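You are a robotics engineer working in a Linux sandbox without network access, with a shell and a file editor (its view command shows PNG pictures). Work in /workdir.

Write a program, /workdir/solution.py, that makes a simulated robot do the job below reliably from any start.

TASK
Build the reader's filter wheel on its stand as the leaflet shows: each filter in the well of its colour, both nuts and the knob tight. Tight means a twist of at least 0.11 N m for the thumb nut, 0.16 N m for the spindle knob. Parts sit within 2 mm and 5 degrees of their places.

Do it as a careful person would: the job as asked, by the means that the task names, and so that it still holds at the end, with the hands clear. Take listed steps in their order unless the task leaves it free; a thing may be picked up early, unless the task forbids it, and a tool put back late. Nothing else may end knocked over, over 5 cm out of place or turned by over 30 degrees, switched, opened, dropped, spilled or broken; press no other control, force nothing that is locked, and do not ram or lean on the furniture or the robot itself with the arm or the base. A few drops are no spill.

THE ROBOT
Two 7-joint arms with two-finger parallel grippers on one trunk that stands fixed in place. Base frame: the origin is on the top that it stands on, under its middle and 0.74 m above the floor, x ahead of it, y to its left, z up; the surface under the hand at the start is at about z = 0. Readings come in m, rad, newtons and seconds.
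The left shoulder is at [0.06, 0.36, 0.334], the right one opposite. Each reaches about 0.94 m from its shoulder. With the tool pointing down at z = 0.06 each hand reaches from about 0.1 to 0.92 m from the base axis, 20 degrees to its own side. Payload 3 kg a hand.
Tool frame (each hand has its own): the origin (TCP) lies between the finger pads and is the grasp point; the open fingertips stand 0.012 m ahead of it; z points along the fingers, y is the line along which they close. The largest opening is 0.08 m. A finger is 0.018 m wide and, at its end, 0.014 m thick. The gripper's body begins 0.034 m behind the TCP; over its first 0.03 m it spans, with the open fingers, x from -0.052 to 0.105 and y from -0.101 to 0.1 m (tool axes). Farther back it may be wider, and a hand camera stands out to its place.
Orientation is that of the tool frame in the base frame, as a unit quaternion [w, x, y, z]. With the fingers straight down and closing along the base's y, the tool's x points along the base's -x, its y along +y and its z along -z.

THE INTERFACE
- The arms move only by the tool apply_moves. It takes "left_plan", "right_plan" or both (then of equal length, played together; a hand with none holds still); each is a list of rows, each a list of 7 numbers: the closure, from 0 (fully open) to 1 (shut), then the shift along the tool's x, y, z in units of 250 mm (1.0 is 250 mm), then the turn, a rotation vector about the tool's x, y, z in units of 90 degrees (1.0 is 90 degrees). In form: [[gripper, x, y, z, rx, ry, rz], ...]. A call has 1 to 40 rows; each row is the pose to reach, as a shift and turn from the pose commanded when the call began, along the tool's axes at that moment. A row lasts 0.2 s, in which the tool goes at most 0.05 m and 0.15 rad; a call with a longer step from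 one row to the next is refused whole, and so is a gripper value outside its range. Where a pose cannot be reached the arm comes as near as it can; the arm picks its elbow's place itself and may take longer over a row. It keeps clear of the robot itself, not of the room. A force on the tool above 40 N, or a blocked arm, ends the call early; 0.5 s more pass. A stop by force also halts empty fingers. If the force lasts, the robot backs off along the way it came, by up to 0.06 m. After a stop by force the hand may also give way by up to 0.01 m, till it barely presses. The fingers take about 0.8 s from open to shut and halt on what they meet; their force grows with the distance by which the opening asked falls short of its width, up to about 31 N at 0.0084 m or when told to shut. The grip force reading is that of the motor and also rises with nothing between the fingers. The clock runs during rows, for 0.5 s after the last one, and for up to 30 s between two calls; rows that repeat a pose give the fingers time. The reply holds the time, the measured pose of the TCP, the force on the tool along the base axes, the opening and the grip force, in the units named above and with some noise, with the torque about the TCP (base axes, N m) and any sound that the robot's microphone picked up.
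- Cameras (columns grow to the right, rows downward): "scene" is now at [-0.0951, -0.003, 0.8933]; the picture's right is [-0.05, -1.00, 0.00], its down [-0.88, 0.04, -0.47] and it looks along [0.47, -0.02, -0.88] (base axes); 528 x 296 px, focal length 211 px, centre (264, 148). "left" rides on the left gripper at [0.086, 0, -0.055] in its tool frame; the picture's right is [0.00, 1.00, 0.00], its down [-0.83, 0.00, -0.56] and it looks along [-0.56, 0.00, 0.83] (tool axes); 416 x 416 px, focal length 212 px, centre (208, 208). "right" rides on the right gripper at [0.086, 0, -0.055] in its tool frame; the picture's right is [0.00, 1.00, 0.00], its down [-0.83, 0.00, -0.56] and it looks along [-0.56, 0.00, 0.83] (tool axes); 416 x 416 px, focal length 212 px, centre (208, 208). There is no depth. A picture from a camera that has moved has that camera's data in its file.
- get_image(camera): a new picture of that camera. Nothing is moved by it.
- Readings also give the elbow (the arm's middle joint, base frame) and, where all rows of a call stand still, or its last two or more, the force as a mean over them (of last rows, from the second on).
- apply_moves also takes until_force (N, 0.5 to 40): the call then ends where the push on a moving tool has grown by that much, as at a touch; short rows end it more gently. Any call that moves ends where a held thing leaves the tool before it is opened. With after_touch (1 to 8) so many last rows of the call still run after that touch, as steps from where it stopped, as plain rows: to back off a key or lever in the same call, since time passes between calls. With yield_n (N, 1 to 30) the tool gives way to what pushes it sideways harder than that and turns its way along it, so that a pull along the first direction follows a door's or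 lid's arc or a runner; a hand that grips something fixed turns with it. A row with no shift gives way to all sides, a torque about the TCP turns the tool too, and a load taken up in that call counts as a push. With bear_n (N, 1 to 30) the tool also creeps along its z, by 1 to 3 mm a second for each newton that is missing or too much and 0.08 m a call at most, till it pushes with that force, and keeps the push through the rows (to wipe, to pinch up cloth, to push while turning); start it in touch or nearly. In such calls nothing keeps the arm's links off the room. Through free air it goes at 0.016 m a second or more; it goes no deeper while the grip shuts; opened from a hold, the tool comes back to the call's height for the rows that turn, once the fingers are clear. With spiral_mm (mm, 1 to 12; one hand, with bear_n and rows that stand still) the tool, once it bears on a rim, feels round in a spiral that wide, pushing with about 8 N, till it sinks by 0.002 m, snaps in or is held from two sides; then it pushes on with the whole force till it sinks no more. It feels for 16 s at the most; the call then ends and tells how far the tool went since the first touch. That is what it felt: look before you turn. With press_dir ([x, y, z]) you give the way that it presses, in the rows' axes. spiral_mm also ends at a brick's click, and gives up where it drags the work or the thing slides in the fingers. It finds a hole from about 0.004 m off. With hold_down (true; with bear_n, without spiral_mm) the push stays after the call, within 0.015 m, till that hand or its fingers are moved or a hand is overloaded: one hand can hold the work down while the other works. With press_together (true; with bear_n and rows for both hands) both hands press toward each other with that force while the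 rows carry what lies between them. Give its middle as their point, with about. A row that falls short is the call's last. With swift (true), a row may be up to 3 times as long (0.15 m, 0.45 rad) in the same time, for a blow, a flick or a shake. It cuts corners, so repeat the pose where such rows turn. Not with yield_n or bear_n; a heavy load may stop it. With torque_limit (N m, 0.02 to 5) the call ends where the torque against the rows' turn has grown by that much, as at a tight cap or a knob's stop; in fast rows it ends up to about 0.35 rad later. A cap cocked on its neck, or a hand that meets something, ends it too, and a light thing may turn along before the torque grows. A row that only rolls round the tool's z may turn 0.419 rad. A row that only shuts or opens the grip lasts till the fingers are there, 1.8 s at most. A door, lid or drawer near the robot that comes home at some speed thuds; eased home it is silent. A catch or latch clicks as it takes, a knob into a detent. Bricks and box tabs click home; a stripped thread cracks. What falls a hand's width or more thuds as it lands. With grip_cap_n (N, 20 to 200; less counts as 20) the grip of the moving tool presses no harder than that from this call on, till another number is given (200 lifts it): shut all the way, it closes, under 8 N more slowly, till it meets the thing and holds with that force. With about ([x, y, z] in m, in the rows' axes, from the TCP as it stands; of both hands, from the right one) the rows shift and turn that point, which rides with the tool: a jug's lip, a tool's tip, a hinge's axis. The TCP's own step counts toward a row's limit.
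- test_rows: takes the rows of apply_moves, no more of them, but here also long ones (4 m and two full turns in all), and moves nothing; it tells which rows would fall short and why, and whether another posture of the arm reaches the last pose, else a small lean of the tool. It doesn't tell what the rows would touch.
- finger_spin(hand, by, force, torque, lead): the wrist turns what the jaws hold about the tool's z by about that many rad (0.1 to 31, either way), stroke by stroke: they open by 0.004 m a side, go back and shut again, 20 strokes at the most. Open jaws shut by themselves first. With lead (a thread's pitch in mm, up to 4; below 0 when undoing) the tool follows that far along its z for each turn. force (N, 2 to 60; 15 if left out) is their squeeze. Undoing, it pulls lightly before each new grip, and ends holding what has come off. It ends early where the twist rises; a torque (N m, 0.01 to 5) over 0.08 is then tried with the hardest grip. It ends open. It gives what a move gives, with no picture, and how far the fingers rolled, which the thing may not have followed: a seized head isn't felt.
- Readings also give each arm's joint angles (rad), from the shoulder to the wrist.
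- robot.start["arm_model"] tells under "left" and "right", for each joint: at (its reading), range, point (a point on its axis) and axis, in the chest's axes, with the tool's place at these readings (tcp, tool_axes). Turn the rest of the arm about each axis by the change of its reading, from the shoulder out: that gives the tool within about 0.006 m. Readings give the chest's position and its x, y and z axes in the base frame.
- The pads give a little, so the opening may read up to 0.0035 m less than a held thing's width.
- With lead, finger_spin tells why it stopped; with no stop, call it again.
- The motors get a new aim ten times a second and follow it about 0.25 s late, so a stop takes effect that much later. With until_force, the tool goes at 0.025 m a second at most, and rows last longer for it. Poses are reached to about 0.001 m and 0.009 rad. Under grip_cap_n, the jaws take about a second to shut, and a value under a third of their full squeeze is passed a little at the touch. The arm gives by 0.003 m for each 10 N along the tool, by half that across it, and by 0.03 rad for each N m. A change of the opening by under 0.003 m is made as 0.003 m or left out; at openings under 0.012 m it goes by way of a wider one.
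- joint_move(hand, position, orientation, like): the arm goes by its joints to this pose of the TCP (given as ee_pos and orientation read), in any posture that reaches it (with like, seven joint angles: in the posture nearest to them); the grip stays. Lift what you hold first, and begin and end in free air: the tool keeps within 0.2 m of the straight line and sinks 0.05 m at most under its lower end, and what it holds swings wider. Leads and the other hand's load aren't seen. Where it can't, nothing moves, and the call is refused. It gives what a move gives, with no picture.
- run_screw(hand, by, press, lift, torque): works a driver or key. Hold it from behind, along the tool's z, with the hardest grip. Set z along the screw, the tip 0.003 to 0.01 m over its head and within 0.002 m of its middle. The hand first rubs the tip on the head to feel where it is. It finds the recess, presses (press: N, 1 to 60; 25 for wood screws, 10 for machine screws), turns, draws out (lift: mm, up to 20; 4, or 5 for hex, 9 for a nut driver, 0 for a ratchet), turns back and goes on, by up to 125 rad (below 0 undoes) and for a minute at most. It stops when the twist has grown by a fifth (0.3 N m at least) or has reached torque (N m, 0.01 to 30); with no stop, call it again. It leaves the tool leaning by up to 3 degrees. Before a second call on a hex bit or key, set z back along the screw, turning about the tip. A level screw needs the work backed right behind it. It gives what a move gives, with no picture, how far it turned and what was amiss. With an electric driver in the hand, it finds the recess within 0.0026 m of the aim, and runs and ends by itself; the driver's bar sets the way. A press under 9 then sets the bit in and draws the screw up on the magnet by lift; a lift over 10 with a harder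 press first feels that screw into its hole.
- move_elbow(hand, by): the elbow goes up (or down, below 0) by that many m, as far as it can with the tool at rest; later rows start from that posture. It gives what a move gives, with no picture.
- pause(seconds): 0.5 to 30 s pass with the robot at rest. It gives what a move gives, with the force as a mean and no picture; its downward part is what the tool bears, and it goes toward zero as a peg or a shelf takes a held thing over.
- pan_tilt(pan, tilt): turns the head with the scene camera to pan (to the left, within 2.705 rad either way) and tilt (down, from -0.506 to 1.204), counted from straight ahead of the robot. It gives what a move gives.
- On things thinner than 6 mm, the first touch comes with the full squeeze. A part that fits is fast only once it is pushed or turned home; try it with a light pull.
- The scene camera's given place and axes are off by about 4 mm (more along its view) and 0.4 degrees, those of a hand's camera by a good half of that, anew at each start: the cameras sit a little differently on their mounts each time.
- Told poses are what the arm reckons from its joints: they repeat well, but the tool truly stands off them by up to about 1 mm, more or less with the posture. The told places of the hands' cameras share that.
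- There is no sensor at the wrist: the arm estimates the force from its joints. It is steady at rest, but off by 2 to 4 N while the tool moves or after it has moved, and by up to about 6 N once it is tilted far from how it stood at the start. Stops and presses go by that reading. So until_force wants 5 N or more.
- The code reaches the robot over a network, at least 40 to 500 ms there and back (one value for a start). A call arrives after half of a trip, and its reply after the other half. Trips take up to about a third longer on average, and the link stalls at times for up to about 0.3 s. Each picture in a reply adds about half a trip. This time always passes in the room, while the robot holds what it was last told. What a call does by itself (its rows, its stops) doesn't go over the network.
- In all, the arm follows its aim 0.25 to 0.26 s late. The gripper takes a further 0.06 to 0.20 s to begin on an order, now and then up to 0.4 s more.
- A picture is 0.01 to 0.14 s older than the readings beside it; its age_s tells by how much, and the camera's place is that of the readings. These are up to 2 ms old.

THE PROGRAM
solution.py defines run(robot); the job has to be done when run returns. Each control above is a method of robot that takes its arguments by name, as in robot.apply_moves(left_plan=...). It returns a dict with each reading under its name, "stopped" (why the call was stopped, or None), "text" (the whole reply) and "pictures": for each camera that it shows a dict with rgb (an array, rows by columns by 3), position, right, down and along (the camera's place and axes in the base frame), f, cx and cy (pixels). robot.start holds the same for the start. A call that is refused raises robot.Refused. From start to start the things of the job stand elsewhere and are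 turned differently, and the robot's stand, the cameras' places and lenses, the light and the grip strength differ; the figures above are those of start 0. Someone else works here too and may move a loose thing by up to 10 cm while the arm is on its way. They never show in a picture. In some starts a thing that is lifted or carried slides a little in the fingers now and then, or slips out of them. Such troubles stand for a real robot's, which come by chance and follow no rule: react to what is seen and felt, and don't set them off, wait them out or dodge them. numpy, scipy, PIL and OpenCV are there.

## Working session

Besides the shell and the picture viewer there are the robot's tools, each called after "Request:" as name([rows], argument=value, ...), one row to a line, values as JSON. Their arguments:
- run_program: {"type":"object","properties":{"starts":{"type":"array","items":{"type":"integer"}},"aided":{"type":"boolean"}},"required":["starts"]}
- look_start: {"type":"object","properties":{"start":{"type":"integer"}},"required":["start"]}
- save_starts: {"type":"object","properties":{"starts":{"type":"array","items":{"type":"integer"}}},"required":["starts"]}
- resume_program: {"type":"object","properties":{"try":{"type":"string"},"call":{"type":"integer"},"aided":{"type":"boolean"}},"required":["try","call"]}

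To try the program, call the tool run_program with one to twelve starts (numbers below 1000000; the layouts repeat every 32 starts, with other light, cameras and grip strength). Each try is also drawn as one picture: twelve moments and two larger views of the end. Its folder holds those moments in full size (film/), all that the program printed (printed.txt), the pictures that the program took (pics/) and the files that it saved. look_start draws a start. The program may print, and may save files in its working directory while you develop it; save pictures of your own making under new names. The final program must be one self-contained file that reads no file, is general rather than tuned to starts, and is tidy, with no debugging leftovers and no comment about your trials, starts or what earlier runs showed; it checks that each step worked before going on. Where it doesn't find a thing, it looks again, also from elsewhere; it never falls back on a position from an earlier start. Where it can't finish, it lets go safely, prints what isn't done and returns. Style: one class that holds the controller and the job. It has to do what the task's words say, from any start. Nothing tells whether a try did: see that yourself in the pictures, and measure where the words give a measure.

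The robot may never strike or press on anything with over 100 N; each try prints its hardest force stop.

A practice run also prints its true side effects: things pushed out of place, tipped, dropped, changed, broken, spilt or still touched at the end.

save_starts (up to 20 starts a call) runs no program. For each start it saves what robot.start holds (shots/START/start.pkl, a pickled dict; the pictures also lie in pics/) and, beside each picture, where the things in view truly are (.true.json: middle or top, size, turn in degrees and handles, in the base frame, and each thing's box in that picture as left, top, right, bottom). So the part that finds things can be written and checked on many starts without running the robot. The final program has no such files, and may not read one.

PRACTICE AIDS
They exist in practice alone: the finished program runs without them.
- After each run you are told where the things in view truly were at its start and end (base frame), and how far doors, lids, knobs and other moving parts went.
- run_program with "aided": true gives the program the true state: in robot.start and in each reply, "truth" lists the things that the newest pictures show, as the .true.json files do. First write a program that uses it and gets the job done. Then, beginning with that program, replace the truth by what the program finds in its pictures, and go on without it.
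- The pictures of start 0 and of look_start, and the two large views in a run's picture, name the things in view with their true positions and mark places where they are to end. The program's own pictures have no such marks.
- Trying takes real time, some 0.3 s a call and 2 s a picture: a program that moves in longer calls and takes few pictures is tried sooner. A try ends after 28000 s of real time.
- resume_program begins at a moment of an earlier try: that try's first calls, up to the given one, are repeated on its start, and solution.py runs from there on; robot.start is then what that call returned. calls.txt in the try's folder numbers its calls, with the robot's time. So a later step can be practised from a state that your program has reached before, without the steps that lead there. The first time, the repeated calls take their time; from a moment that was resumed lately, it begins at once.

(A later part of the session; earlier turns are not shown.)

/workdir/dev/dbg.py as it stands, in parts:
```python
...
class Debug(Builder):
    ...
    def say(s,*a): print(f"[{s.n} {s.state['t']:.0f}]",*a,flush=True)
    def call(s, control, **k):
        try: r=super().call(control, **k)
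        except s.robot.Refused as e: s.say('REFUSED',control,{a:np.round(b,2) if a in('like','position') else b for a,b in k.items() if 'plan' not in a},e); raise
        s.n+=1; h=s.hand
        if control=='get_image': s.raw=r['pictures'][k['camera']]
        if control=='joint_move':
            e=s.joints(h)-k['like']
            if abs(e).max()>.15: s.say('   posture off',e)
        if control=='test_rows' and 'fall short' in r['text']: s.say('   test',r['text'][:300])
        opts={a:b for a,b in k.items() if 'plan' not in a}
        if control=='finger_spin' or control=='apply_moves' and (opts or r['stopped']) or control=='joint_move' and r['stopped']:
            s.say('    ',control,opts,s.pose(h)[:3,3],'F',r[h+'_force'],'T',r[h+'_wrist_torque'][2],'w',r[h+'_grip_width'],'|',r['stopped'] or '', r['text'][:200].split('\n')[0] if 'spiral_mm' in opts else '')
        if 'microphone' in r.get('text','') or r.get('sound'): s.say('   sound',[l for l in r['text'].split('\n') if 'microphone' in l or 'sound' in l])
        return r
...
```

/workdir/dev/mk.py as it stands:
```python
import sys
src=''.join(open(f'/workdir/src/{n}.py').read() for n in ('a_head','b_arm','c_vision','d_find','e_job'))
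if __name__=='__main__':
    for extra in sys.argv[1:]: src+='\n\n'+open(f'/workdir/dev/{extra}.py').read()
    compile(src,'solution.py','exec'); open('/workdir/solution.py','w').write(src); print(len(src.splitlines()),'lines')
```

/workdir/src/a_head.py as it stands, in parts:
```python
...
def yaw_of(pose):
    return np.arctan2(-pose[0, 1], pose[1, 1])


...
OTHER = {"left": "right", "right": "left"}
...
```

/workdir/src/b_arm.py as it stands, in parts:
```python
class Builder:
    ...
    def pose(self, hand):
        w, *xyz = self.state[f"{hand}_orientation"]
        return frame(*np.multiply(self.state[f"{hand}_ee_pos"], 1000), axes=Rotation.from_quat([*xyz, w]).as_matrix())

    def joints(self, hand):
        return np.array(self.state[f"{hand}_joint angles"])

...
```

Request:
run_program(starts=[0,3,7,13], aided=true)

```text
start 0: the program crashed; ended at 91 s after 54 calls; force stops 0; side effects: fw wheel is still touched; picture: runs/015_start0/film.png
truly, at the start (base frame, m): filter wheel middle [0.262, 0.15, 0.017], turned 157.0 degrees; optical filter middle [0.191, -0.1, 0.007], turned 121.0 degrees; optical filter middle [0.423, -0.268, 0.007], turned -132.0 degrees; optical filter middle [0.198, -0.247, 0.007], turned 71.0 degrees; optical filter middle [0.453, -0.189, 0.007], turned 47.0 degrees; optical filter middle [0.244, -0.454, 0.007], turned -144.0 degrees; optical filter middle [0.429, -0.36, 0.007], turned 171.0 degrees; optical filter middle [0.199, -0.339, 0.007], turned 50.0 degrees; optical filter middle [0.461, -0.093, 0.007], turned -24.0 degrees; retaining plate middle [0.535, 0.355, 0.008], turned 68.0 degrees; drive pulley middle [0.548, -0.372, 0.007], turned -92.0 degrees; thumb nut middle [0.424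, 0.087, 0.007], turned -12.0 degrees; thumb nut middle [0.469, -0.003, 0.007], turned -77.0 degrees; spindle knob middle [0.414, -0.476, 0.01], turned -120.0 degrees; filter holder middle [0.305, -0.28, 0.004], turned -90.0 degrees; leaflet middle [0.617, -0.042, 0.133], turned -88.0 degrees
truly, at the end (base frame, m): filter wheel middle [0.329, -0.055, 0.111], turned -90.0 degrees; optical filter middle [0.191, -0.1, 0.007], turned 121.0 degrees; optical filter middle [0.198, -0.247, 0.007], turned 71.0 degrees; optical filter middle [0.244, -0.454, 0.007], turned -144.0 degrees; optical filter middle [0.199, -0.339, 0.007], turned 50.0 degrees; optical filter middle [0.461, -0.093, 0.007], turned -24.0 degrees; retaining plate middle [0.535, 0.355, 0.008], turned 68.0 degrees; thumb nut middle [0.424, 0.087, 0.007], turned -12.0 degrees; thumb nut middle [0.469, -0.003, 0.007], turned -77.0 degrees; spindle knob middle [0.414, -0.476, 0.01], turned -120.0 degrees; filter holder middle [0.305, -0.28, 0.004], turned -90.0 degrees; leaflet middle [0.617, -0.042, 0.133], turned -88.0 degrees
)), (array([331.78, -54.89]), np.float64(-3.1391))] [array([-0.59, -0.27, -1.77,  0.43, -2.97, -1.85]), array([ 2.75,  0.64, -1.05, -5.27,  1.75,  0.34])]
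[39 58] map green(243,-454):0.85 knob(413,-477):0.85 pulley(548,-372):0.98 blue(197,-248):0.92 orange(198,-339):0.84 violet(422,-269):0.92 yellow(428,-360):0.92 teal(453,-190):0.94 red(460,-93):0.97 white(190,-100):0.80 nut(425,87):0.90 nut(470,-3):0.89 wheel(261,150):0.83 plate(537,356):0.74
[39 58] == wheel
[42 78]   reach right [261.07 150.09  30.  ] yaw 0.13 lean 0.00 [ 1.19  0.32  0.01  2.23 -0.01  0.59  1.08]
[43 78]     sight wheel white 0.00/0 [261.71 149.61] yaw 67.2 score 0.83 tcp [260.9 150.3 129.8]
[45 79]     sight wheel white 0.00/0 [261.91 149.61] yaw 67.1 score 0.78 tcp [260.9 149.8  62.2]
[46 82]      apply_moves {'until_force': 15} [262.3 149.4  30.1] F [-0.3, -1.2, 1.4] T -0.07 w 0.05 |  
[47 82]     sight wheel white 0.00/0 [261.54 149.65] yaw 67.2 score 0.75 tcp [262.3 149.4  30.1]
Traceback (most recent call last):
  File "solution.py", line 1119, in run
    Debug(robot).build()
    ~~~~~~~~~~~~~~~~~~^^
  File "solution.py", line 1047, in build
    self.persist(step.name, lambda _: self.assemble(step))
    ~~~~~~~~~~~~^^^^^^^^^^^^^^^^^^^^^^^^^^^^^^^^^^^^^^^^^^
  File "solution.py", line 1024, in persist
    return action(attempt)
  File "solution.py", line 1047, in <lambda>
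    self.persist(step.name, lambda _: self.assemble(step))
                                      ~~~~~~~~~~~~~^^^^^^
  File "solution.py", line 1089, in assemble
    s.tag=step.name; s.say('==',step.name); return super().assemble(step)
                                                   ~~~~~~~~~~~~~~~~^^^^^^
  File "solution.py", line 1040, in assemble
    self.mount(step)
    ~~~~~~~~~~^^^^^^
  File "solution.py", line 999, in mount
    view = self.look(self.hand)
  File "solution.py", line 1086, in look
    memory=pickle.dumps({k:getattr(s,k) for k in ('opening','hand','held','mounts','balance','stands','wheel_play','room','floors','loose')}),done=len(s.done))
           ~~~~~~~~~~~~^^^^^^^^^^^^^^^^^^^^^^^^^^^^^^^^^^^^^^^^^^^^^^^^^^^^^^^^^^^^^^^^^^^^^^^^^^^^^^^^^^^^^^^^^^^^^^^^^^^^^^^^^^^^^^^^^^^^^^
_pickle.PicklingError: Can't pickle <class '<run_path>.Step'>: import of module '<run_path>' failed

start 3: the program crashed; ended at 101 s after 53 calls; force stops 0; side effects: fw wheel is still touched; picture: runs/015_start3/film.png
truly, at the start (base frame, m): filter wheel middle [0.137, 0.195, 0.017], turned 135.0 degrees; optical filter middle [0.211, -0.029, 0.007], turned 5.0 degrees; optical filter middle [0.462, -0.125, 0.007], turned -73.0 degrees; optical filter middle [0.132, -0.164, 0.007], turned 11.0 degrees; optical filter middle [0.394, -0.317, 0.007], turned 8.0 degrees; optical filter middle [0.147, 0.019, 0.007], turned -154.0 degrees; optical filter middle [0.4, -0.126, 0.007], turned -49.0 degrees; optical filter middle [0.458, 0.022, 0.007], turned -17.0 degrees; optical filter middle [0.411, 0.21, 0.007], turned -121.0 degrees; retaining plate middle [0.43, 0.456, 0.008], turned 31.0 degrees; drive pulley middle [0.214, -0.335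, 0.007], turned -74.0 degrees; spindle knob middle [0.463, -0.301, 0.01], turned -120.0 degrees; leaflet middle [0.615, 0.04, 0.133], turned -90.0 degrees; filter holder middle [0.305, -0.18, 0.004], turned -90.0 degrees
truly, at the end (base frame, m): filter wheel middle [0.33, 0.046, 0.111], turned -90.0 degrees; optical filter middle [0.211, -0.029, 0.007], turned 5.0 degrees; optical filter middle [0.462, -0.125, 0.007], turned -73.0 degrees; optical filter middle [0.132, -0.164, 0.007], turned 11.0 degrees; optical filter middle [0.147, 0.019, 0.007], turned -154.0 degrees; optical filter middle [0.458, 0.022, 0.007], turned -17.0 degrees; optical filter middle [0.411, 0.21, 0.007], turned -121.0 degrees; retaining plate middle [0.43, 0.456, 0.008], turned 31.0 degrees; drive pulley middle [0.214, -0.335, 0.007], turned -74.0 degrees; thumb nut middle [0.325, 0.195, 0.007], turned -168.0 degrees; thumb nut middle [0.116, -0.103, 0.007], turned 113.0 degrees; spindle knob middle [0.463, -0.301, 0.01], turned -120.0 degrees; filter holder middle [0.305, -0.18, 0.004], turned -90.0 degrees; leaflet middle [0.615, 0.04, 0.133], turned -90.0 degrees
.1415)), (array([330.44,  44.39]), np.float64(-3.1413))] [array([-0.9 , -0.28,  1.8 , -1.32, -1.94,  4.81]), array([ 0.65,  1.04,  1.78, -2.21,  1.86,  5.41])]
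[39 65] map pulley(213,-335):0.76 teal(392,-316):0.85 knob(463,-302):0.84 orange(460,21):0.92 violet(464,-126):0.87 blue(131,-166):0.85 yellow(400,-127):0.95 nut(114,-104):0.87 white(211,-30):0.90 wheel(135,195):0.70 green(147,18):0.92 plate(431,455):0.75 nut(326,194):0.95 red(411,209):0.95
[39 65] == wheel
[42 86]   reach right [135.49 194.71  30.  ] yaw 2.10 lean 0.00 [ 1.44  0.34 -0.01  2.19  0.01  0.61 -0.68]
[43 86]     sight wheel white 0.00/0 [136.36 195.12] yaw 45.1 score 0.81 tcp [135.5 194.4 129.3]
[45 88]     sight wheel white 0.00/0 [136.54 194.73] yaw 45.1 score 0.83 tcp [136.4 195.3  63. ]
[46 91]      apply_moves {'until_force': 15} [136.4 194.   29.4] F [1.0, 0.9, 2.0] T 0.12 w 0.05 |  
[47 91]     sight wheel white 0.00/0 [136.79 194.98] yaw 45.0 score 0.68 tcp [136.4 194.   29.4]
Traceback (most recent call last):
  File "solution.py", line 1119, in run
    Debug(robot).build()
    ~~~~~~~~~~~~~~~~~~^^
  File "solution.py", line 1047, in build
    self.persist(step.name, lambda _: self.assemble(step))
    ~~~~~~~~~~~~^^^^^^^^^^^^^^^^^^^^^^^^^^^^^^^^^^^^^^^^^^
  File "solution.py", line 1024, in persist
    return action(attempt)
  File "solution.py", line 1047, in <lambda>
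    self.persist(step.name, lambda _: self.assemble(step))
                                      ~~~~~~~~~~~~~^^^^^^
  File "solution.py", line 1089, in assemble
    s.tag=step.name; s.say('==',step.name); return super().assemble(step)
                                                   ~~~~~~~~~~~~~~~~^^^^^^
  File "solution.py", line 1040, in assemble
    self.mount(step)
    ~~~~~~~~~~^^^^^^
  File "solution.py", line 999, in mount
    view = self.look(self.hand)
  File "solution.py", line 1086, in look
    memory=pickle.dumps({k:getattr(s,k) for k in ('opening','hand','held','mounts','balance','stands','wheel_play','room','floors','loose')}),done=len(s.done))
           ~~~~~~~~~~~~^^^^^^^^^^^^^^^^^^^^^^^^^^^^^^^^^^^^^^^^^^^^^^^^^^^^^^^^^^^^^^^^^^^^^^^^^^^^^^^^^^^^^^^^^^^^^^^^^^^^^^^^^^^^^^^^^^^^^^
_pickle.PicklingError: Can't pickle <class '<run_path>.Step'>: import of module '<run_path>' failed

start 7: the program crashed; ended at 93 s after 59 calls; force stops 0; side effects: fw wheel is still touched; picture: runs/015_start7/film.png
truly, at the start (base frame, m): filter wheel middle [0.228, 0.272, 0.017], turned -130.0 degrees; optical filter middle [0.495, -0.084, 0.007], turned 119.0 degrees; optical filter middle [0.496, 0.018, 0.007], turned 112.0 degrees; optical filter middle [0.487, 0.204, 0.007], turned -92.0 degrees; optical filter middle [0.476, -0.286, 0.007], turned -81.0 degrees; optical filter middle [0.376, -0.317, 0.007], turned 13.0 degrees; retaining plate middle [0.504, 0.371, 0.008], turned 84.0 degrees; drive pulley middle [0.59, -0.248, 0.007], turned 175.0 degrees; thumb nut middle [0.396, -0.075, 0.007], turned -75.0 degrees; spindle knob middle [0.476, -0.138, 0.01], turned 85.0 degrees; leaflet middle [0.634, 0.045, 0.133],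 turned -90.0 degrees; filter holder middle [0.305, -0.18, 0.004], turned -90.0 degrees
truly, at the end (base frame, m): filter wheel middle [0.33, 0.046, 0.111], turned -89.0 degrees; optical filter middle [0.184, -0.045, 0.007], turned -71.0 degrees; optical filter middle [0.487, 0.204, 0.007], turned -92.0 degrees; optical filter middle [0.077, -0.11, 0.007], turned -120.0 degrees; optical filter middle [0.184, 0.003, 0.007], turned -13.0 degrees; retaining plate middle [0.504, 0.371, 0.008], turned 84.0 degrees; thumb nut middle [0.396, -0.075, 0.007], turned -75.0 degrees; filter holder middle [0.305, -0.18, 0.004], turned -90.0 degrees; leaflet middle [0.634, 0.045, 0.133], turned -90.0 degrees
w 2: the arm would meet the robot's body; short by 0.012 m and 0.0 rad; no clear posture reaches the last pose from here; it does with the tool turned by [-0.017, 0.262, 0.0] rad about the base axes)
[45 78]    test right hand would fall short: row 1, 2, 3, 4, 5 (row 1: the arm would meet the robot's body; short by 0.005 m and 0.0 rad; no clear posture reaches the last pose from here; it does with the tool turned by [-0.157, 0.209, 0.0] rad about the base axes)
[47 81]   reach right [226.09 272.19  30.  ] yaw 1.92 lean 0.00 [ 0.78  0.67  0.6   1.78 -0.49  0.84 -0.31]
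[48 81]     sight wheel white 0.00/0 [227.88 272.99] yaw 140.3 score 0.75 tcp [226.  272.4 130.3]
[50 82]     sight wheel white 0.00/0 [227.96 273.09] yaw 140.3 score 0.72 tcp [227.8 272.7  61.5]
[51 85]      apply_moves {'until_force': 15} [228.6 273.   30.3] F [2.3, 1.3, 3.0] T 0.18 w 0.05 |  
[52 85]     sight wheel white 0.00/0 [227.78 272.88] yaw 140.3 score 0.64 tcp [228.6 273.   30.3]
Traceback (most recent call last):
  File "solution.py", line 1119, in run
    Debug(robot).build()
    ~~~~~~~~~~~~~~~~~~^^
  File "solution.py", line 1047, in build
    self.persist(step.name, lambda _: self.assemble(step))
    ~~~~~~~~~~~~^^^^^^^^^^^^^^^^^^^^^^^^^^^^^^^^^^^^^^^^^^
  File "solution.py", line 1024, in persist
    return action(attempt)
  File "solution.py", line 1047, in <lambda>
    self.persist(step.name, lambda _: self.assemble(step))
                                      ~~~~~~~~~~~~~^^^^^^
  File "solution.py", line 1089, in assemble
    s.tag=step.name; s.say('==',step.name); return super().assemble(step)
                                                   ~~~~~~~~~~~~~~~~^^^^^^
  File "solution.py", line 1040, in assemble
    self.mount(step)
    ~~~~~~~~~~^^^^^^
  File "solution.py", line 999, in mount
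    view = self.look(self.hand)
  File "solution.py", line 1086, in look
    memory=pickle.dumps({k:getattr(s,k) for k in ('opening','hand','held','mounts','balance','stands','wheel_play','room','floors','loose')}),done=len(s.done))
           ~~~~~~~~~~~~^^^^^^^^^^^^^^^^^^^^^^^^^^^^^^^^^^^^^^^^^^^^^^^^^^^^^^^^^^^^^^^^^^^^^^^^^^^^^^^^^^^^^^^^^^^^^^^^^^^^^^^^^^^^^^^^^^^^^^
_pickle.PicklingError: Can't pickle <class '<run_path>.Step'>: import of module '<run_path>' failed

start 13: the program crashed; ended at 108 s after 54 calls; force stops 0; side effects: fw wheel is still touched; picture: runs/015_start13/film.png
truly, at the start (base frame, m): filter wheel middle [0.315, 0.145, 0.017], turned -90.0 degrees; optical filter middle [0.499, -0.198, 0.007], turned -42.0 degrees; optical filter middle [0.437, 0.041, 0.007], turned -57.0 degrees; optical filter middle [0.448, -0.238, 0.007], turned -59.0 degrees; optical filter middle [0.401, -0.31, 0.007], turned 123.0 degrees; optical filter middle [0.515, -0.303, 0.007], turned 172.0 degrees; optical filter middle [0.496, -0.026, 0.007], turned -14.0 degrees; retaining plate middle [0.378, 0.369, 0.008], turned 141.0 degrees; thumb nut middle [0.385, -0.21, 0.007], turned 127.0 degrees; thumb nut middle [0.453, -0.107, 0.007], turned -20.0 degrees; spindle knob middle [0.463, -0.338, 0.01], turned 79.0 degrees; leaflet middle [0.634, -0.055, 0.133], turned -90.0 degrees; filter holder middle [0.305, -0.28, 0.004], turned -90.0 degrees
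truly, at the end (base frame, m): filter wheel middle [0.33, -0.055, 0.111], turned -90.0 degrees; optical filter middle [0.496, -0.026, 0.007], turned -14.0 degrees; optical filter middle [0.146, -0.04, 0.007], turned 63.0 degrees; retaining plate middle [0.378, 0.369, 0.008], turned 141.0 degrees; drive pulley middle [0.239, -0.505, 0.007], turned -155.0 degrees; thumb nut middle [0.453, -0.107, 0.007], turned -20.0 degrees; filter holder middle [0.305, -0.28, 0.004], turned -90.0 degrees; leaflet middle [0.634, -0.055, 0.133], turned -90.0 degrees
)), (array([328.42, -55.41]), np.float64(3.1413))] [array([ 0.06, -2.07,  2.05,  2.  , -3.21, -0.98]), array([ 1.56, -1.86,  3.39, -0.67, -4.14, -1.18])]
[39 72] map pulley(238,-505):0.67 knob(463,-338):0.90 yellow(498,-25):0.89 white(500,-199):0.88 green(515,-303):0.84 teal(399,-312):0.89 blue(446,-239):0.94 nut(452,-107):0.93 orange(190,-200):0.90 nut(383,-212):0.89 violet(436,40):0.94 wheel(316,145):0.85 red(144,-41):0.94 plate(376,369):0.76
[39 72] == wheel
[42 92]   reach right [315.94 145.33  30.  ] yaw 1.83 lean 0.00 [ 1.07  0.36  0.04  2.16 -0.03  0.63 -0.71]
[43 92]     sight wheel white 0.00/0 [315.33 145.4 ] yaw 179.9 score 0.77 tcp [315.7 145.9 130.2]
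[45 95]     sight wheel white 0.00/0 [315.22 145.77] yaw 179.9 score 0.69 tcp [314.9 144.5  61.2]
[46 98]      apply_moves {'until_force': 15} [315.5 145.7  30.8] F [-1.9, -1.6, 1.6] T 0.32 w 0.05 |  
[47 98]     sight wheel white 0.00/0 [315.4 145.5] yaw 179.8 score 0.57 tcp [315.5 145.7  30.8]
Traceback (most recent call last):
  File "solution.py", line 1119, in run
    Debug(robot).build()
    ~~~~~~~~~~~~~~~~~~^^
  File "solution.py", line 1047, in build
    self.persist(step.name, lambda _: self.assemble(step))
    ~~~~~~~~~~~~^^^^^^^^^^^^^^^^^^^^^^^^^^^^^^^^^^^^^^^^^^
  File "solution.py", line 1024, in persist
    return action(attempt)
  File "solution.py", line 1047, in <lambda>
    self.persist(step.name, lambda _: self.assemble(step))
                                      ~~~~~~~~~~~~~^^^^^^
  File "solution.py", line 1089, in assemble
    s.tag=step.name; s.say('==',step.name); return super().assemble(step)
                                                   ~~~~~~~~~~~~~~~~^^^^^^
  File "solution.py", line 1040, in assemble
    self.mount(step)
    ~~~~~~~~~~^^^^^^
  File "solution.py", line 999, in mount
    view = self.look(self.hand)
  File "solution.py", line 1086, in look
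    memory=pickle.dumps({k:getattr(s,k) for k in ('opening','hand','held','mounts','balance','stands','wheel_play','room','floors','loose')}),done=len(s.done))
           ~~~~~~~~~~~~^^^^^^^^^^^^^^^^^^^^^^^^^^^^^^^^^^^^^^^^^^^^^^^^^^^^^^^^^^^^^^^^^^^^^^^^^^^^^^^^^^^^^^^^^^^^^^^^^^^^^^^^^^^^^^^^^^^^^^
_pickle.PicklingError: Can't pickle <class '<run_path>.Step'>: import of module '<run_path>' failed
```

```bash
cd /workdir && python3 - <<'E'
p='dev/dbg.py'; s=open(p).read()
s=s.replace("for k in ('opening','hand','held','mounts','balance','stands','wheel_play','room','floors','loose')})","for k in ('opening','hand','mounts','balance','stands','wheel_play','room','floors','loose')}|{'held':s.held and SimpleNamespace(**vars(s.held)|{'step':None})})")
open(p,'w').write(s)
E
cat runs/015_start7/printed.txt | head -20; sed -n 36,60p runs/015_start7/calls.txt | cut -c1-260; python3 dev/mk.py dbg
```

```text
[10 14]    posture off [-0.15 -0.    0.16 -0.    0.01  0.   -0.01]
[38 55] stands [(array([330.21,  45.85]), np.float64(-3.1391)), (array([329.56,  44.93]), np.float64(3.1394))] [array([-0.23, -0.76, -0.15, -1.52, -0.56,  1.4 ]), array([ 0.3 ,  3.11,  3.8 , -1.39, -0.1 ,  0.35])]
[38 55] map orange(377,-317):0.91 yellow(476,-285):0.91 knob(476,-136):0.81 white(496,-82):0.90 violet(498,19):0.86 pulley(590,-247):0.61 nut(128,-228):0.79 green(75,-110):0.84 blue(184,-45):0.87 nut(396,-76):0.92 wheel(226,272):0.79 red(184,3):0.89 plate(504,371):0.71 teal(486,204):0.87
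[38 55] == wheel
[41 75]    test right hand would fall short: row 1, 2, 3, 4, 5 (row 1: the arm would meet the robot's body; short by 0.009 m and 0.0 rad; no clear posture reaches the last pose from here; it does with the tool turned by [0.052, 0.262, 0.0] rad about the base axes)
[43 76]    test right hand would fall short: row 2, 3, 4, 5 (row 2: the arm would meet the robot's body; short by 0.012 m and 0.0 rad; no clear posture reaches the last pose from here; it does with the tool turned by [-0.017, 0.262, 0.0] rad about the base axes)
[45 78]    test right hand would fall short: row 1, 2, 3, 4, 5 (row 1: the arm would meet the robot's body; short by 0.005 m and 0.0 rad; no clear posture reaches the last pose from here; it does with the tool turned by [-0.157, 0.209, 0.0] rad about the base axes)
[47 81]   reach right [226.09 272.19  30.  ] yaw 1.92 lean 0.00 [ 0.78  0.67  0.6   1.78 -0.49  0.84 -0.31]
[48 81]     sight wheel white 0.00/0 [227.88 272.99] yaw 140.3 score 0.75 tcp [226.  272.4 130.3]
[50 82]     sight wheel white 0.00/0 [227.96 273.09] yaw 140.3 score 0.72 tcp [227.8 272.7  61.5]
[51 85]      apply_moves {'until_force': 15} [228.6 273.   30.3] F [2.3, 1.3, 3.0] T 0.18 w 0.05 |  
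[52 85]     sight wheel white 0.00/0 [227.78 272.88] yaw 140.3 score 0.64 tcp [228.6 273.   30.3]
Traceback (most recent call last):
  File "solution.py", line 1119, in run
    Debug(robot).build()
    ~~~~~~~~~~~~~~~~~~^^
36 49.6 s get_image
37 54.7 s joint_move
38 54.8 s get_image
39 71.7 s joint_move
40 74.6 s joint_move
41 74.7 s test_rows
42 75.9 s joint_move
43 76.0 s test_rows
44 78.2 s joint_move
45 78.2 s test_rows
46 80.8 s joint_move
47 80.9 s test_rows
48 81.0 s get_image
49 82.4 s apply_moves
50 82.5 s get_image
51 84.7 s apply_moves
52 84.8 s get_image
53 86.4 s apply_moves
54 87.8 s apply_moves
55 90.2 s joint_move
56 91.7 s joint_move
57 91.8 s test_rows
58 92.6 s apply_moves
59 92.7 s get_image
1119 lines
```

```bash
cd /workdir && python3 - <<'E'
p='dev/dbg.py'; s=open(p).read()
s=s.replace("s.say('   test',r['text'][:300])","s.say('   test',s.pose(h)[:3,3],f'yaw {yaw_of(s.pose(h)):.2f}',s.joints(h),s.joints(OTHER[h]),r['text'][:170])")
open(p,'w').write(s)
E
python3 dev/mk.py dbg
```

```text
1119 lines
```

Request:
run_program(starts=[0,3,7,13], aided=true)

```text
start 0: the program ran to its end; ended at 1048 s after 583 calls; force stops 0; side effects: none; picture: runs/016_start0/film.png
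truly, at the start (base frame, m): filter wheel middle [0.262, 0.15, 0.017], turned 157.0 degrees; optical filter middle [0.191, -0.1, 0.007], turned 121.0 degrees; optical filter middle [0.423, -0.268, 0.007], turned -132.0 degrees; optical filter middle [0.198, -0.247, 0.007], turned 71.0 degrees; optical filter middle [0.453, -0.189, 0.007], turned 47.0 degrees; optical filter middle [0.244, -0.454, 0.007], turned -144.0 degrees; optical filter middle [0.429, -0.36, 0.007], turned 171.0 degrees; optical filter middle [0.199, -0.339, 0.007], turned 50.0 degrees; optical filter middle [0.461, -0.093, 0.007], turned -24.0 degrees; retaining plate middle [0.535, 0.355, 0.008], turned 68.0 degrees; drive pulley middle [0.548, -0.372, 0.007], turned -92.0 degrees; thumb nut middle [0.424, 0.087, 0.007], turned -12.0 degrees; thumb nut middle [0.469, -0.003, 0.007], turned -77.0 degrees; spindle knob middle [0.414, -0.476, 0.01], turned -120.0 degrees; filter holder middle [0.305, -0.28, 0.004], turned -90.0 degrees; leaflet middle [0.617, -0.042, 0.133], turned -88.0 degrees
truly, at the end (base frame, m): filter wheel middle [0.33, -0.055, 0.045], turned -90.0 degrees; optical filter middle [0.282, -0.034, 0.038], turned 159.0 degrees; optical filter middle [0.311, -0.007, 0.038], turned -126.0 degrees; optical filter middle [0.378, -0.035, 0.038], turned 55.0 degrees; optical filter middle [0.378, -0.075, 0.038], turned -17.0 degrees; optical filter middle [0.35, -0.103, 0.038], turned -107.0 degrees; optical filter middle [0.31, -0.103, 0.038], turned 146.0 degrees; optical filter middle [0.282, -0.074, 0.038], turned -107.0 degrees; retaining plate middle [0.302, 0.151, 0.008], turned 74.0 degrees; drive pulley middle [0.548, -0.372, 0.007], turned -92.0 degrees; thumb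 nut middle [0.424, 0.087, 0.007], turned -12.0 degrees; thumb nut middle [0.469, -0.003, 0.007], turned -77.0 degrees; spindle knob middle [0.414, -0.476, 0.01], turned -120.0 degrees; filter holder middle [0.305, -0.28, 0.004], turned -90.0 degrees
-1.2, 0.9, 0.3] T 0.04 w 0.0623 |  
[559 978]     sight plate white 0.00/0 [298.   149.88] yaw -120.0 score 0.46 tcp [297.6 149.8  16. ]
[565 986]     grasp [ 0.35  0.   16.  ] w 47.199999999999996 [-0.11  0.54 -0.  ] [ 0.   -0.   -0.04] 0.7 [-0.13  0.5  -0.31] [-0.03  0.07  0.  ] 0.71
[565 986]     assembly [ 0.28 -0.02 -0.85]
[566 987]     insert [329.13 -54.54  60.7 ] now [  0.17  -0.52 -20.8   -2.98  -5.11   1.23]
[567 988]      apply_moves {'until_force': 15} [329.7 -54.1  76.5] F [0.4, 0.0, -2.2] T -0.04 w 0.047 | stopped in row 5 (right hand): the force on the tool changed by as much as was asked; the commanded pose now lies on the row's line, as far along as the tool got 
[568 1006]      apply_moves {'bear_n': 8, 'spiral_mm': 3} [328.8 -56.7  76.5] F [0.5, 1.5, 5.1] T -0.12 w 0.047 |  t: 1005.5
[569 1007]      apply_moves {'until_force': 15} [329.1 -56.9  76.7] F [0.6, 3.1, 1.7] T -0.18 w 0.0468 | stopped in row 4 (right hand): the force on the tool changed by as much as was asked; the commanded pose now lies on the row's line, as far along as the tool got 
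[570 1012]      apply_moves {'bear_n': 8} [329.1 -56.5  76.4] F [2.1, 0.6, 9.5] T -0.07 w 0.0468 |  
[571 1014]      apply_moves {'until_force': 15} [329.1 -56.7  76.5] F [0.2, 3.2, 7.8] T -0.13 w 0.0468 | stopped in row 4 (right hand): the force on the tool changed by as much as was asked; the commanded pose now lies on the row's line, as far along as the tool got 
[572 1026]      apply_moves {'bear_n': 8, 'spiral_mm': 3} [325.4 -50.8  77.1] F [-0.8, -2.3, 6.6] T -0.06 w 0.0463 |  t: 1026.0
[573 1027]      apply_moves {'until_force': 15} [325.3 -50.6  77.4] F [1.8, -0.9, -1.9] T -0.1 w 0.0463 | stopped in row 4 (right hand): the force on the tool changed by as much as was asked; the commanded pose now lies on the row's line, as far along as the tool got 
[574 1033]      apply_moves {'bear_n': 8} [326.6 -50.1  77.1] F [1.1, -1.4, 5.9] T -0.07 w 0.0463 |  
[575 1034]      apply_moves {'until_force': 15} [326.2 -50.5  77.1] F [1.5, -0.6, 1.2] T -0.06 w 0.0463 | stopped in row 3 (right hand): the force on the tool changed by as much as was asked; the commanded pose now lies on the row's line, as far along as the tool got 
retaining plate: it does not go in; trying again.
[580 1042]      apply_moves {'until_force': 15} [299.2 150.8  16.6] F [-2.0, 1.1, 0.5] T -0.13 w 0.0463 |  
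Stopped: retaining plate failed 12 times. Not done: retaining plate, thumb nut 1, thumb nut 2, drive pulley, spindle knob.

start 3: the program ran to its end; ended at 1226 s after 620 calls; force stops 0; side effects: none; picture: runs/016_start3/film.png
truly, at the start (base frame, m): filter wheel middle [0.137, 0.195, 0.017], turned 135.0 degrees; optical filter middle [0.211, -0.029, 0.007], turned 5.0 degrees; optical filter middle [0.462, -0.125, 0.007], turned -73.0 degrees; optical filter middle [0.132, -0.164, 0.007], turned 11.0 degrees; optical filter middle [0.394, -0.317, 0.007], turned 8.0 degrees; optical filter middle [0.147, 0.019, 0.007], turned -154.0 degrees; optical filter middle [0.4, -0.126, 0.007], turned -49.0 degrees; optical filter middle [0.458, 0.022, 0.007], turned -17.0 degrees; optical filter middle [0.411, 0.21, 0.007], turned -121.0 degrees; retaining plate middle [0.43, 0.456, 0.008], turned 31.0 degrees; drive pulley middle [0.214, -0.335, 0.007], turned -74.0 degrees; spindle knob middle [0.463, -0.301, 0.01], turned -120.0 degrees; leaflet middle [0.615, 0.04, 0.133], turned -90.0 degrees; filter holder middle [0.305, -0.18, 0.004], turned -90.0 degrees
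truly, at the end (base frame, m): filter wheel middle [0.33, 0.045, 0.045], turned -90.0 degrees; optical filter middle [0.282, 0.065, 0.038], turned -3.0 degrees; optical filter middle [0.31, 0.093, 0.038], turned -5.0 degrees; optical filter middle [0.35, 0.093, 0.038], turned 63.0 degrees; optical filter middle [0.378, 0.065, 0.038], turned 124.0 degrees; optical filter middle [0.378, 0.025, 0.038], turned -87.0 degrees; optical filter middle [0.35, -0.003, 0.038], turned -56.0 degrees; optical filter middle [0.31, -0.003, 0.038], turned -25.0 degrees; optical filter middle [0.282, 0.025, 0.038], turned -128.0 degrees; retaining plate middle [0.33, 0.045, 0.053], turned 90.0 degrees; drive pulley middle [0.33, 0.045, 0.069], turned 75.0 degrees; thumb nut middle [0.33, 0.108, 0.055], turned 126.0 degrees; thumb nut middle [0.331, -0.018, 0.055], turned -170.0 degrees; spindle knob middle [0.33, 0.045, 0.086], turned -21.0 degrees; filter holder middle [0.305, -0.18, 0.004], turned -90.0 degrees
4.23  76.4 ] now [  0.11   0.27 -28.6   -1.42  -1.09   1.72]
[523 1112]      apply_moves {'until_force': 15} [329.8  44.2  76.9] F [-0.9, 3.8, 4.3] T -0.06 w 0.0418 |  
[526 1114]     assembly [-0.26 -0.03  0.15]
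[526 1114]     seat [0. 0. 0.] 0.8
[526 1114] == spindle knob
[529 1120]   reach right [ 462.92 -301.81   17.  ] yaw 0.79 lean 0.00 [ 0.15  0.   -0.    2.7  -0.01  0.44 -0.64]
[530 1120]     sight knob white 0.00/0 [ 463.43 -300.42] yaw 0.0 score 0.82 tcp [ 463.1 -301.5  129.5]
[532 1122]     sight knob white 0.00/0 [ 463.43 -301.8 ] yaw -0.0 score 0.59 tcp [ 462.9 -300.6   46.9]
[533 1125]      apply_moves {'until_force': 15} [ 464.  -301.5   17.4] F [-1.1, -1.1, 0.0] T 0.12 w 0.0455 |  
[534 1125]     sight knob white 0.00/0 [ 463.37 -300.93] yaw 0.0 score 0.56 tcp [ 464.  -301.5   17.4]
[540 1132]     grasp [ 0.02  0.   17.4 ] w 30.200000000000003 [-0.81  0.39 -0.  ] [-0. -0.  0.] 0.57 [-1.3   0.44  0.23] [-0.2  -0.44  0.  ] 0.58
[540 1132]     assembly [ 0.09 -0.24  0.32]
[541 1134]     insert [330.16  44.58  99.9 ] now [-0.26 -0.07 -8.8  -1.09 -0.43  2.93]
[542 1136]      apply_moves {'until_force': 15} [330.   44.8  99.9] F [-2.2, 0.4, 2.0] T 0.1 w 0.0304 |  
[543 1139]      apply_moves {'torque_limit': 0.22} [330.1  44.7  99.4] F [-3.3, 0.8, 4.0] T 0.07 w 0.0304 |  
[545 1149]      apply_moves {'torque_limit': 0.22} [330.   44.8  98.1] F [0.5, 0.3, 2.0] T -0.03 w 0.0304 |  
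[547 1157]      apply_moves {'torque_limit': 0.22} [330.1  45.   96.8] F [-0.2, -0.5, 1.3] T 0.11 w 0.0304 |  
[549 1165]      apply_moves {'torque_limit': 0.22} [329.8  45.2  96.5] F [-1.2, 2.0, 1.1] T 0.21 w 0.0304 |  
[551 1174]      apply_moves {'torque_limit': 0.22} [330.   44.8  95.7] F [-1.3, 0.8, -0.1] T 0.0 w 0.0304 |  
[553 1181]      apply_moves {'torque_limit': 0.22} [330.1  44.8  95.2] F [-2.0, -0.6, -0.6] T 0.05 w 0.0308 |  
[555 1192]      apply_moves {'torque_limit': 0.22} [330.2  44.8  94.2] F [-1.2, 0.6, 0.0] T 0.1 w 0.031 |  
[557 1200]      apply_moves {'torque_limit': 0.22} [330.1  44.7  93.5] F [-1.3, -0.5, 1.8] T 0.05 w 0.031 |  
[559 1204]      apply_moves {'torque_limit': 0.22} [330.2  44.2  93.5] F [-0.5, -0.8, 0.3] T 0.01 w 0.031 |  
[560 1220]      finger_spin {'hand': 'right', 'by': 12, 'force': 30, 'torque': 0.22, 'lead': 1.0} [330.1  45.   93.1] F [-0.6, -1.0, 0.2] T 0.11 w 0.0482 | the twist at the wrist rose to the torque asked for 
[563 1223]     assembly [-0.12 -0.51  0.69]
[563 1223]     seat [0. 0. 0.] 0.58
The filter wheel is built.

start 7: the program ran to its end; ended at 1453 s after 631 calls; force stops 2, the hardest at 40 N; side effects: none; picture: runs/016_start7/film.png
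truly, at the start (base frame, m): filter wheel middle [0.228, 0.272, 0.017], turned -130.0 degrees; optical filter middle [0.495, -0.084, 0.007], turned 119.0 degrees; optical filter middle [0.496, 0.018, 0.007], turned 112.0 degrees; optical filter middle [0.487, 0.204, 0.007], turned -92.0 degrees; optical filter middle [0.476, -0.286, 0.007], turned -81.0 degrees; optical filter middle [0.376, -0.317, 0.007], turned 13.0 degrees; retaining plate middle [0.504, 0.371, 0.008], turned 84.0 degrees; drive pulley middle [0.59, -0.248, 0.007], turned 175.0 degrees; thumb nut middle [0.396, -0.075, 0.007], turned -75.0 degrees; spindle knob middle [0.476, -0.138, 0.01], turned 85.0 degrees; leaflet middle [0.634, 0.045, 0.133], turned -90.0 degrees; filter holder middle [0.305, -0.18, 0.004], turned -90.0 degrees
truly, at the end (base frame, m): filter wheel middle [0.33, 0.045, 0.045], turned -90.0 degrees; optical filter middle [0.282, 0.064, 0.038], turned 97.0 degrees; optical filter middle [0.31, 0.093, 0.038], turned 104.0 degrees; optical filter middle [0.35, 0.093, 0.038], turned -50.0 degrees; optical filter middle [0.378, 0.065, 0.038], turned -126.0 degrees; optical filter middle [0.379, 0.026, 0.038], turned 8.0 degrees; optical filter middle [0.351, -0.003, 0.038], turned -57.0 degrees; optical filter middle [0.283, 0.025, 0.038], turned 55.0 degrees; retaining plate middle [0.33, 0.045, 0.053], turned 91.0 degrees; thumb nut middle [0.331, -0.018, 0.055], turned -164.0 degrees; thumb nut middle [0.33, 0.108, 0.055], turned -165.0 degrees; spindle knob middle [0.33, 0.045, 0.086], turned 88.0 degrees; filter holder middle [0.305, -0.18, 0.004], turned -90.0 degrees
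 w 41.7 [ 0.95 -0.11 -0.  ] [-0.  0. -0.] 0.71 [ 0.66 -0.11  0.21] [-0.21 -0.07  0.  ] 0.71
[596 1301]     assembly [-0.15  0.22 -0.05]
[597 1302]     insert [329.26  46.01  76.79] now [ -0.3    0.   -28.61   1.95   2.77   0.75]
[598 1305]      apply_moves {'until_force': 15} [329.3  46.   76.8] F [-0.9, -1.8, 3.3] T 0.29 w 0.0417 |  
[601 1307]     assembly [-0.07 -0.06  0.21]
[601 1307]     seat [-0.  -0.  -0.5] 0.66
[601 1307] == spindle knob
[603 1311]   reach right [ 476.54 -136.84   17.  ] yaw 0.52 lean 0.00 [ 0.51  0.15 -0.02  2.49 -0.    0.5  -0.03]
[604 1311]     sight knob white 0.00/0 [ 476.69 -136.39] yaw -0.0 score 0.58 tcp [ 477.4 -137.3  130.3]
[606 1312]     sight knob white 0.00/0 [ 475.94 -136.86] yaw 0.0 score 0.49 tcp [ 475.9 -136.1   46.7]
[607 1314]      apply_moves {'until_force': 15} [ 476.  -136.9   16.8] F [0.4, 0.8, 1.1] T 0.24 w 0.0476 |  
[608 1314]     sight knob white 0.00/0 [ 476.87 -136.5 ] yaw 0.0 score 0.52 tcp [ 476.  -136.9   16.8]
[614 1320]     grasp [-0.91  0.   16.8 ] w 30.900000000000002 [ 0.58  0.41 -0.  ] [-0. -0. -0.] 0.51 [-2.46  0.42  1.57] [-0.   -1.53 -0.01] 0.67
[614 1320]     assembly [-0.44 -0.27  0.33]
[615 1321]     insert [330.65  45.4   99.3 ] now [-0.13 -0.27 -8.5   4.39 -0.89 -0.87]
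[616 1323]      apply_moves {'until_force': 15} [330.3  45.5  99.7] F [0.0, -4.3, 5.9] T 0.31 w 0.0309 |  
[617 1324]      apply_moves {'torque_limit': 0.22} [330.3  45.   99.4] F [-0.3, -1.3, 5.3] T 0.14 w 0.0309 |  
[619 1332]      apply_moves {'torque_limit': 0.22} [329.3  45.7  98.2] F [-3.3, -1.5, 1.4] T 0.24 w 0.0304 |  
[621 1340]      apply_moves {'torque_limit': 0.22} [329.5  45.7  97.2] F [-1.4, -0.5, 0.9] T 0.11 w 0.0303 |  
[623 1348]      apply_moves {'torque_limit': 0.22} [329.1  45.7  96.7] F [-5.1, 1.4, 2.4] T 0.2 w 0.0303 |  
[625 1354]      apply_moves {'torque_limit': 0.22} [331.4  45.   95.7] F [0.1, 0.9, 0.3] T 0.19 w 0.0306 | stopped in row 5 (right hand): the torque grew by the amount asked; the commanded pose is now the measured one 
[626 1398]      finger_spin {'hand': 'right', 'by': 12, 'force': 30, 'torque': 0.22, 'lead': 1.0} [329.3  45.1  93.4] F [1.6, -1.0, 1.4] T 0.17 w 0.0476 |  
[627 1448]      finger_spin {'hand': 'right', 'by': 12, 'force': 30, 'torque': 0.22, 'lead': 1.0} [329.9  44.9  91.1] F [0.8, 0.2, -1.6] T 0.04 w 0.0476 | the twist at the wrist rose to the torque asked for 
[630 1450]     assembly [-0.02 -0.25  0.35]
[630 1450]     seat [0. 0. 0.] 0.42
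The filter wheel is built.

start 13: the program ran to its end; ended at 1182 s after 486 calls; force stops 2, the hardest at 40 N; side effects: none; picture: runs/016_start13/film.png
truly, at the start (base frame, m): filter wheel middle [0.315, 0.145, 0.017], turned -90.0 degrees; optical filter middle [0.499, -0.198, 0.007], turned -42.0 degrees; optical filter middle [0.437, 0.041, 0.007], turned -57.0 degrees; optical filter middle [0.448, -0.238, 0.007], turned -59.0 degrees; optical filter middle [0.401, -0.31, 0.007], turned 123.0 degrees; optical filter middle [0.515, -0.303, 0.007], turned 172.0 degrees; optical filter middle [0.496, -0.026, 0.007], turned -14.0 degrees; retaining plate middle [0.378, 0.369, 0.008], turned 141.0 degrees; thumb nut middle [0.385, -0.21, 0.007], turned 127.0 degrees; thumb nut middle [0.453, -0.107, 0.007], turned -20.0 degrees; spindle knob middle [0.463, -0.338, 0.01], turned 79.0 degrees; leaflet middle [0.634, -0.055, 0.133], turned -90.0 degrees; filter holder middle [0.305, -0.28, 0.004], turned -90.0 degrees
truly, at the end (base frame, m): filter wheel middle [0.33, -0.055, 0.045], turned -89.0 degrees; optical filter middle [0.282, -0.035, 0.038], turned -34.0 degrees; optical filter middle [0.31, -0.007, 0.038], turned -49.0 degrees; optical filter middle [0.349, -0.007, 0.038], turned 24.0 degrees; optical filter middle [0.378, -0.035, 0.038], turned -169.0 degrees; optical filter middle [0.378, -0.074, 0.038], turned -91.0 degrees; optical filter middle [0.35, -0.102, 0.038], turned -139.0 degrees; optical filter middle [0.311, -0.103, 0.038], turned 39.0 degrees; optical filter middle [0.282, -0.075, 0.038], turned 134.0 degrees; retaining plate middle [0.33, -0.054, 0.053], turned 91.0 degrees; drive pulley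 middle [0.33, -0.055, 0.069], turned -95.0 degrees; thumb nut middle [0.329, 0.008, 0.055], turned 156.0 degrees; thumb nut middle [0.331, -0.118, 0.055], turned 16.0 degrees; spindle knob middle [0.33, -0.055, 0.086], turned 139.0 degrees; filter holder middle [0.305, -0.28, 0.004], turned -90.0 degrees
 ] now [ -0.18   0.62 -29.5    0.5    3.83   4.88]
[456 1000]      apply_moves {'until_force': 15} [330.4 -54.7  76.8] F [1.7, 0.6, 2.7] T 0.09 w 0.0414 |  
[459 1003]     assembly [-0.12 -0.46  0.47]
[459 1003]     seat [-0. -0. -1.] 0.71
[459 1003] == spindle knob
[461 1006]   reach right [ 463.14 -338.43   17.  ] yaw -0.52 lean 0.00 [-0.01 -0.01  0.07  2.72  0.01  0.43  0.57]
[462 1006]     sight knob white 0.00/0 [ 463.84 -338.59] yaw -0.0 score 0.76 tcp [ 463.1 -337.4  129.9]
[464 1009]     sight knob white 0.00/0 [ 463.1  -337.81] yaw -0.0 score 0.54 tcp [ 463.5 -339.3   47.2]
[465 1013]      apply_moves {'until_force': 15} [ 463.3 -338.1   16.9] F [-1.0, -1.8, 1.6] T 0.14 w 0.0475 |  
[466 1013]     sight knob white 0.00/0 [ 464.04 -338.47] yaw -0.0 score 0.42 tcp [ 463.3 -338.1   16.9]
[469 1019]    posture off [-0.34 -0.    0.34  0.    0.01  0.   -0.01]
[472 1020]     grasp [-0.79  0.   16.9 ] w 30.700000000000003 [-0.32 -0.4  -0.  ] [-0.  0.  0.] 0.57 [-2.26 -0.31  1.21] [ 0.58 -1.19 -0.01] 0.63
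[472 1020]     assembly [-0.01 -0.29  0.59]
[473 1022]     insert [329.38 -54.91  99.4 ] now [ 0.57 -0.44 -8.71  8.41 -4.21 -5.82]
[474 1024]      apply_moves {'until_force': 15} [330.4 -54.8  99.2] F [-0.6, -2.1, 2.5] T 0.1 w 0.0304 | stopped in row 4 (right hand): the force on the tool changed by as much as was asked; the commanded pose now lies on the row's line, as far along as the tool got 
[475 1026]      apply_moves {'torque_limit': 0.22} [330.3 -55.   99. ] F [1.6, -2.9, 0.9] T 0.29 w 0.0304 |  
[477 1035]      apply_moves {'torque_limit': 0.22} [330.1 -54.6  98. ] F [-0.2, -0.2, 0.5] T 0.09 w 0.0313 |  
[479 1044]      apply_moves {'torque_limit': 0.22} [330.1 -55.1  97.5] F [-0.2, -1.6, 1.9] T 0.27 w 0.0309 | stopped in row 11 (right hand): the torque grew by the amount asked; the commanded pose is now the measured one 
[480 1096]      finger_spin {'hand': 'right', 'by': 12, 'force': 30, 'torque': 0.22, 'lead': 1.0} [330.2 -54.2  94.9] F [-0.9, -2.0, 1.4] T 0.2 w 0.0479 |  
[481 1148]      finger_spin {'hand': 'right', 'by': 12, 'force': 30, 'torque': 0.22, 'lead': 1.0} [330.4 -55.1  92.7] F [-0.2, -1.9, 2.1] T 0.12 w 0.0477 |  
[482 1175]      finger_spin {'hand': 'right', 'by': 12, 'force': 30, 'torque': 0.22, 'lead': 1.0} [330.1 -54.8  92.3] F [-2.5, -0.9, 1.7] T 0.19 w 0.0477 | the twist at the wrist rose to the torque asked for 
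[485 1178]     assembly [ 0.04 -0.39  0.41]
[485 1178]     seat [-0.  -0.  -0.5] 0.54
The filter wheel is built.
```

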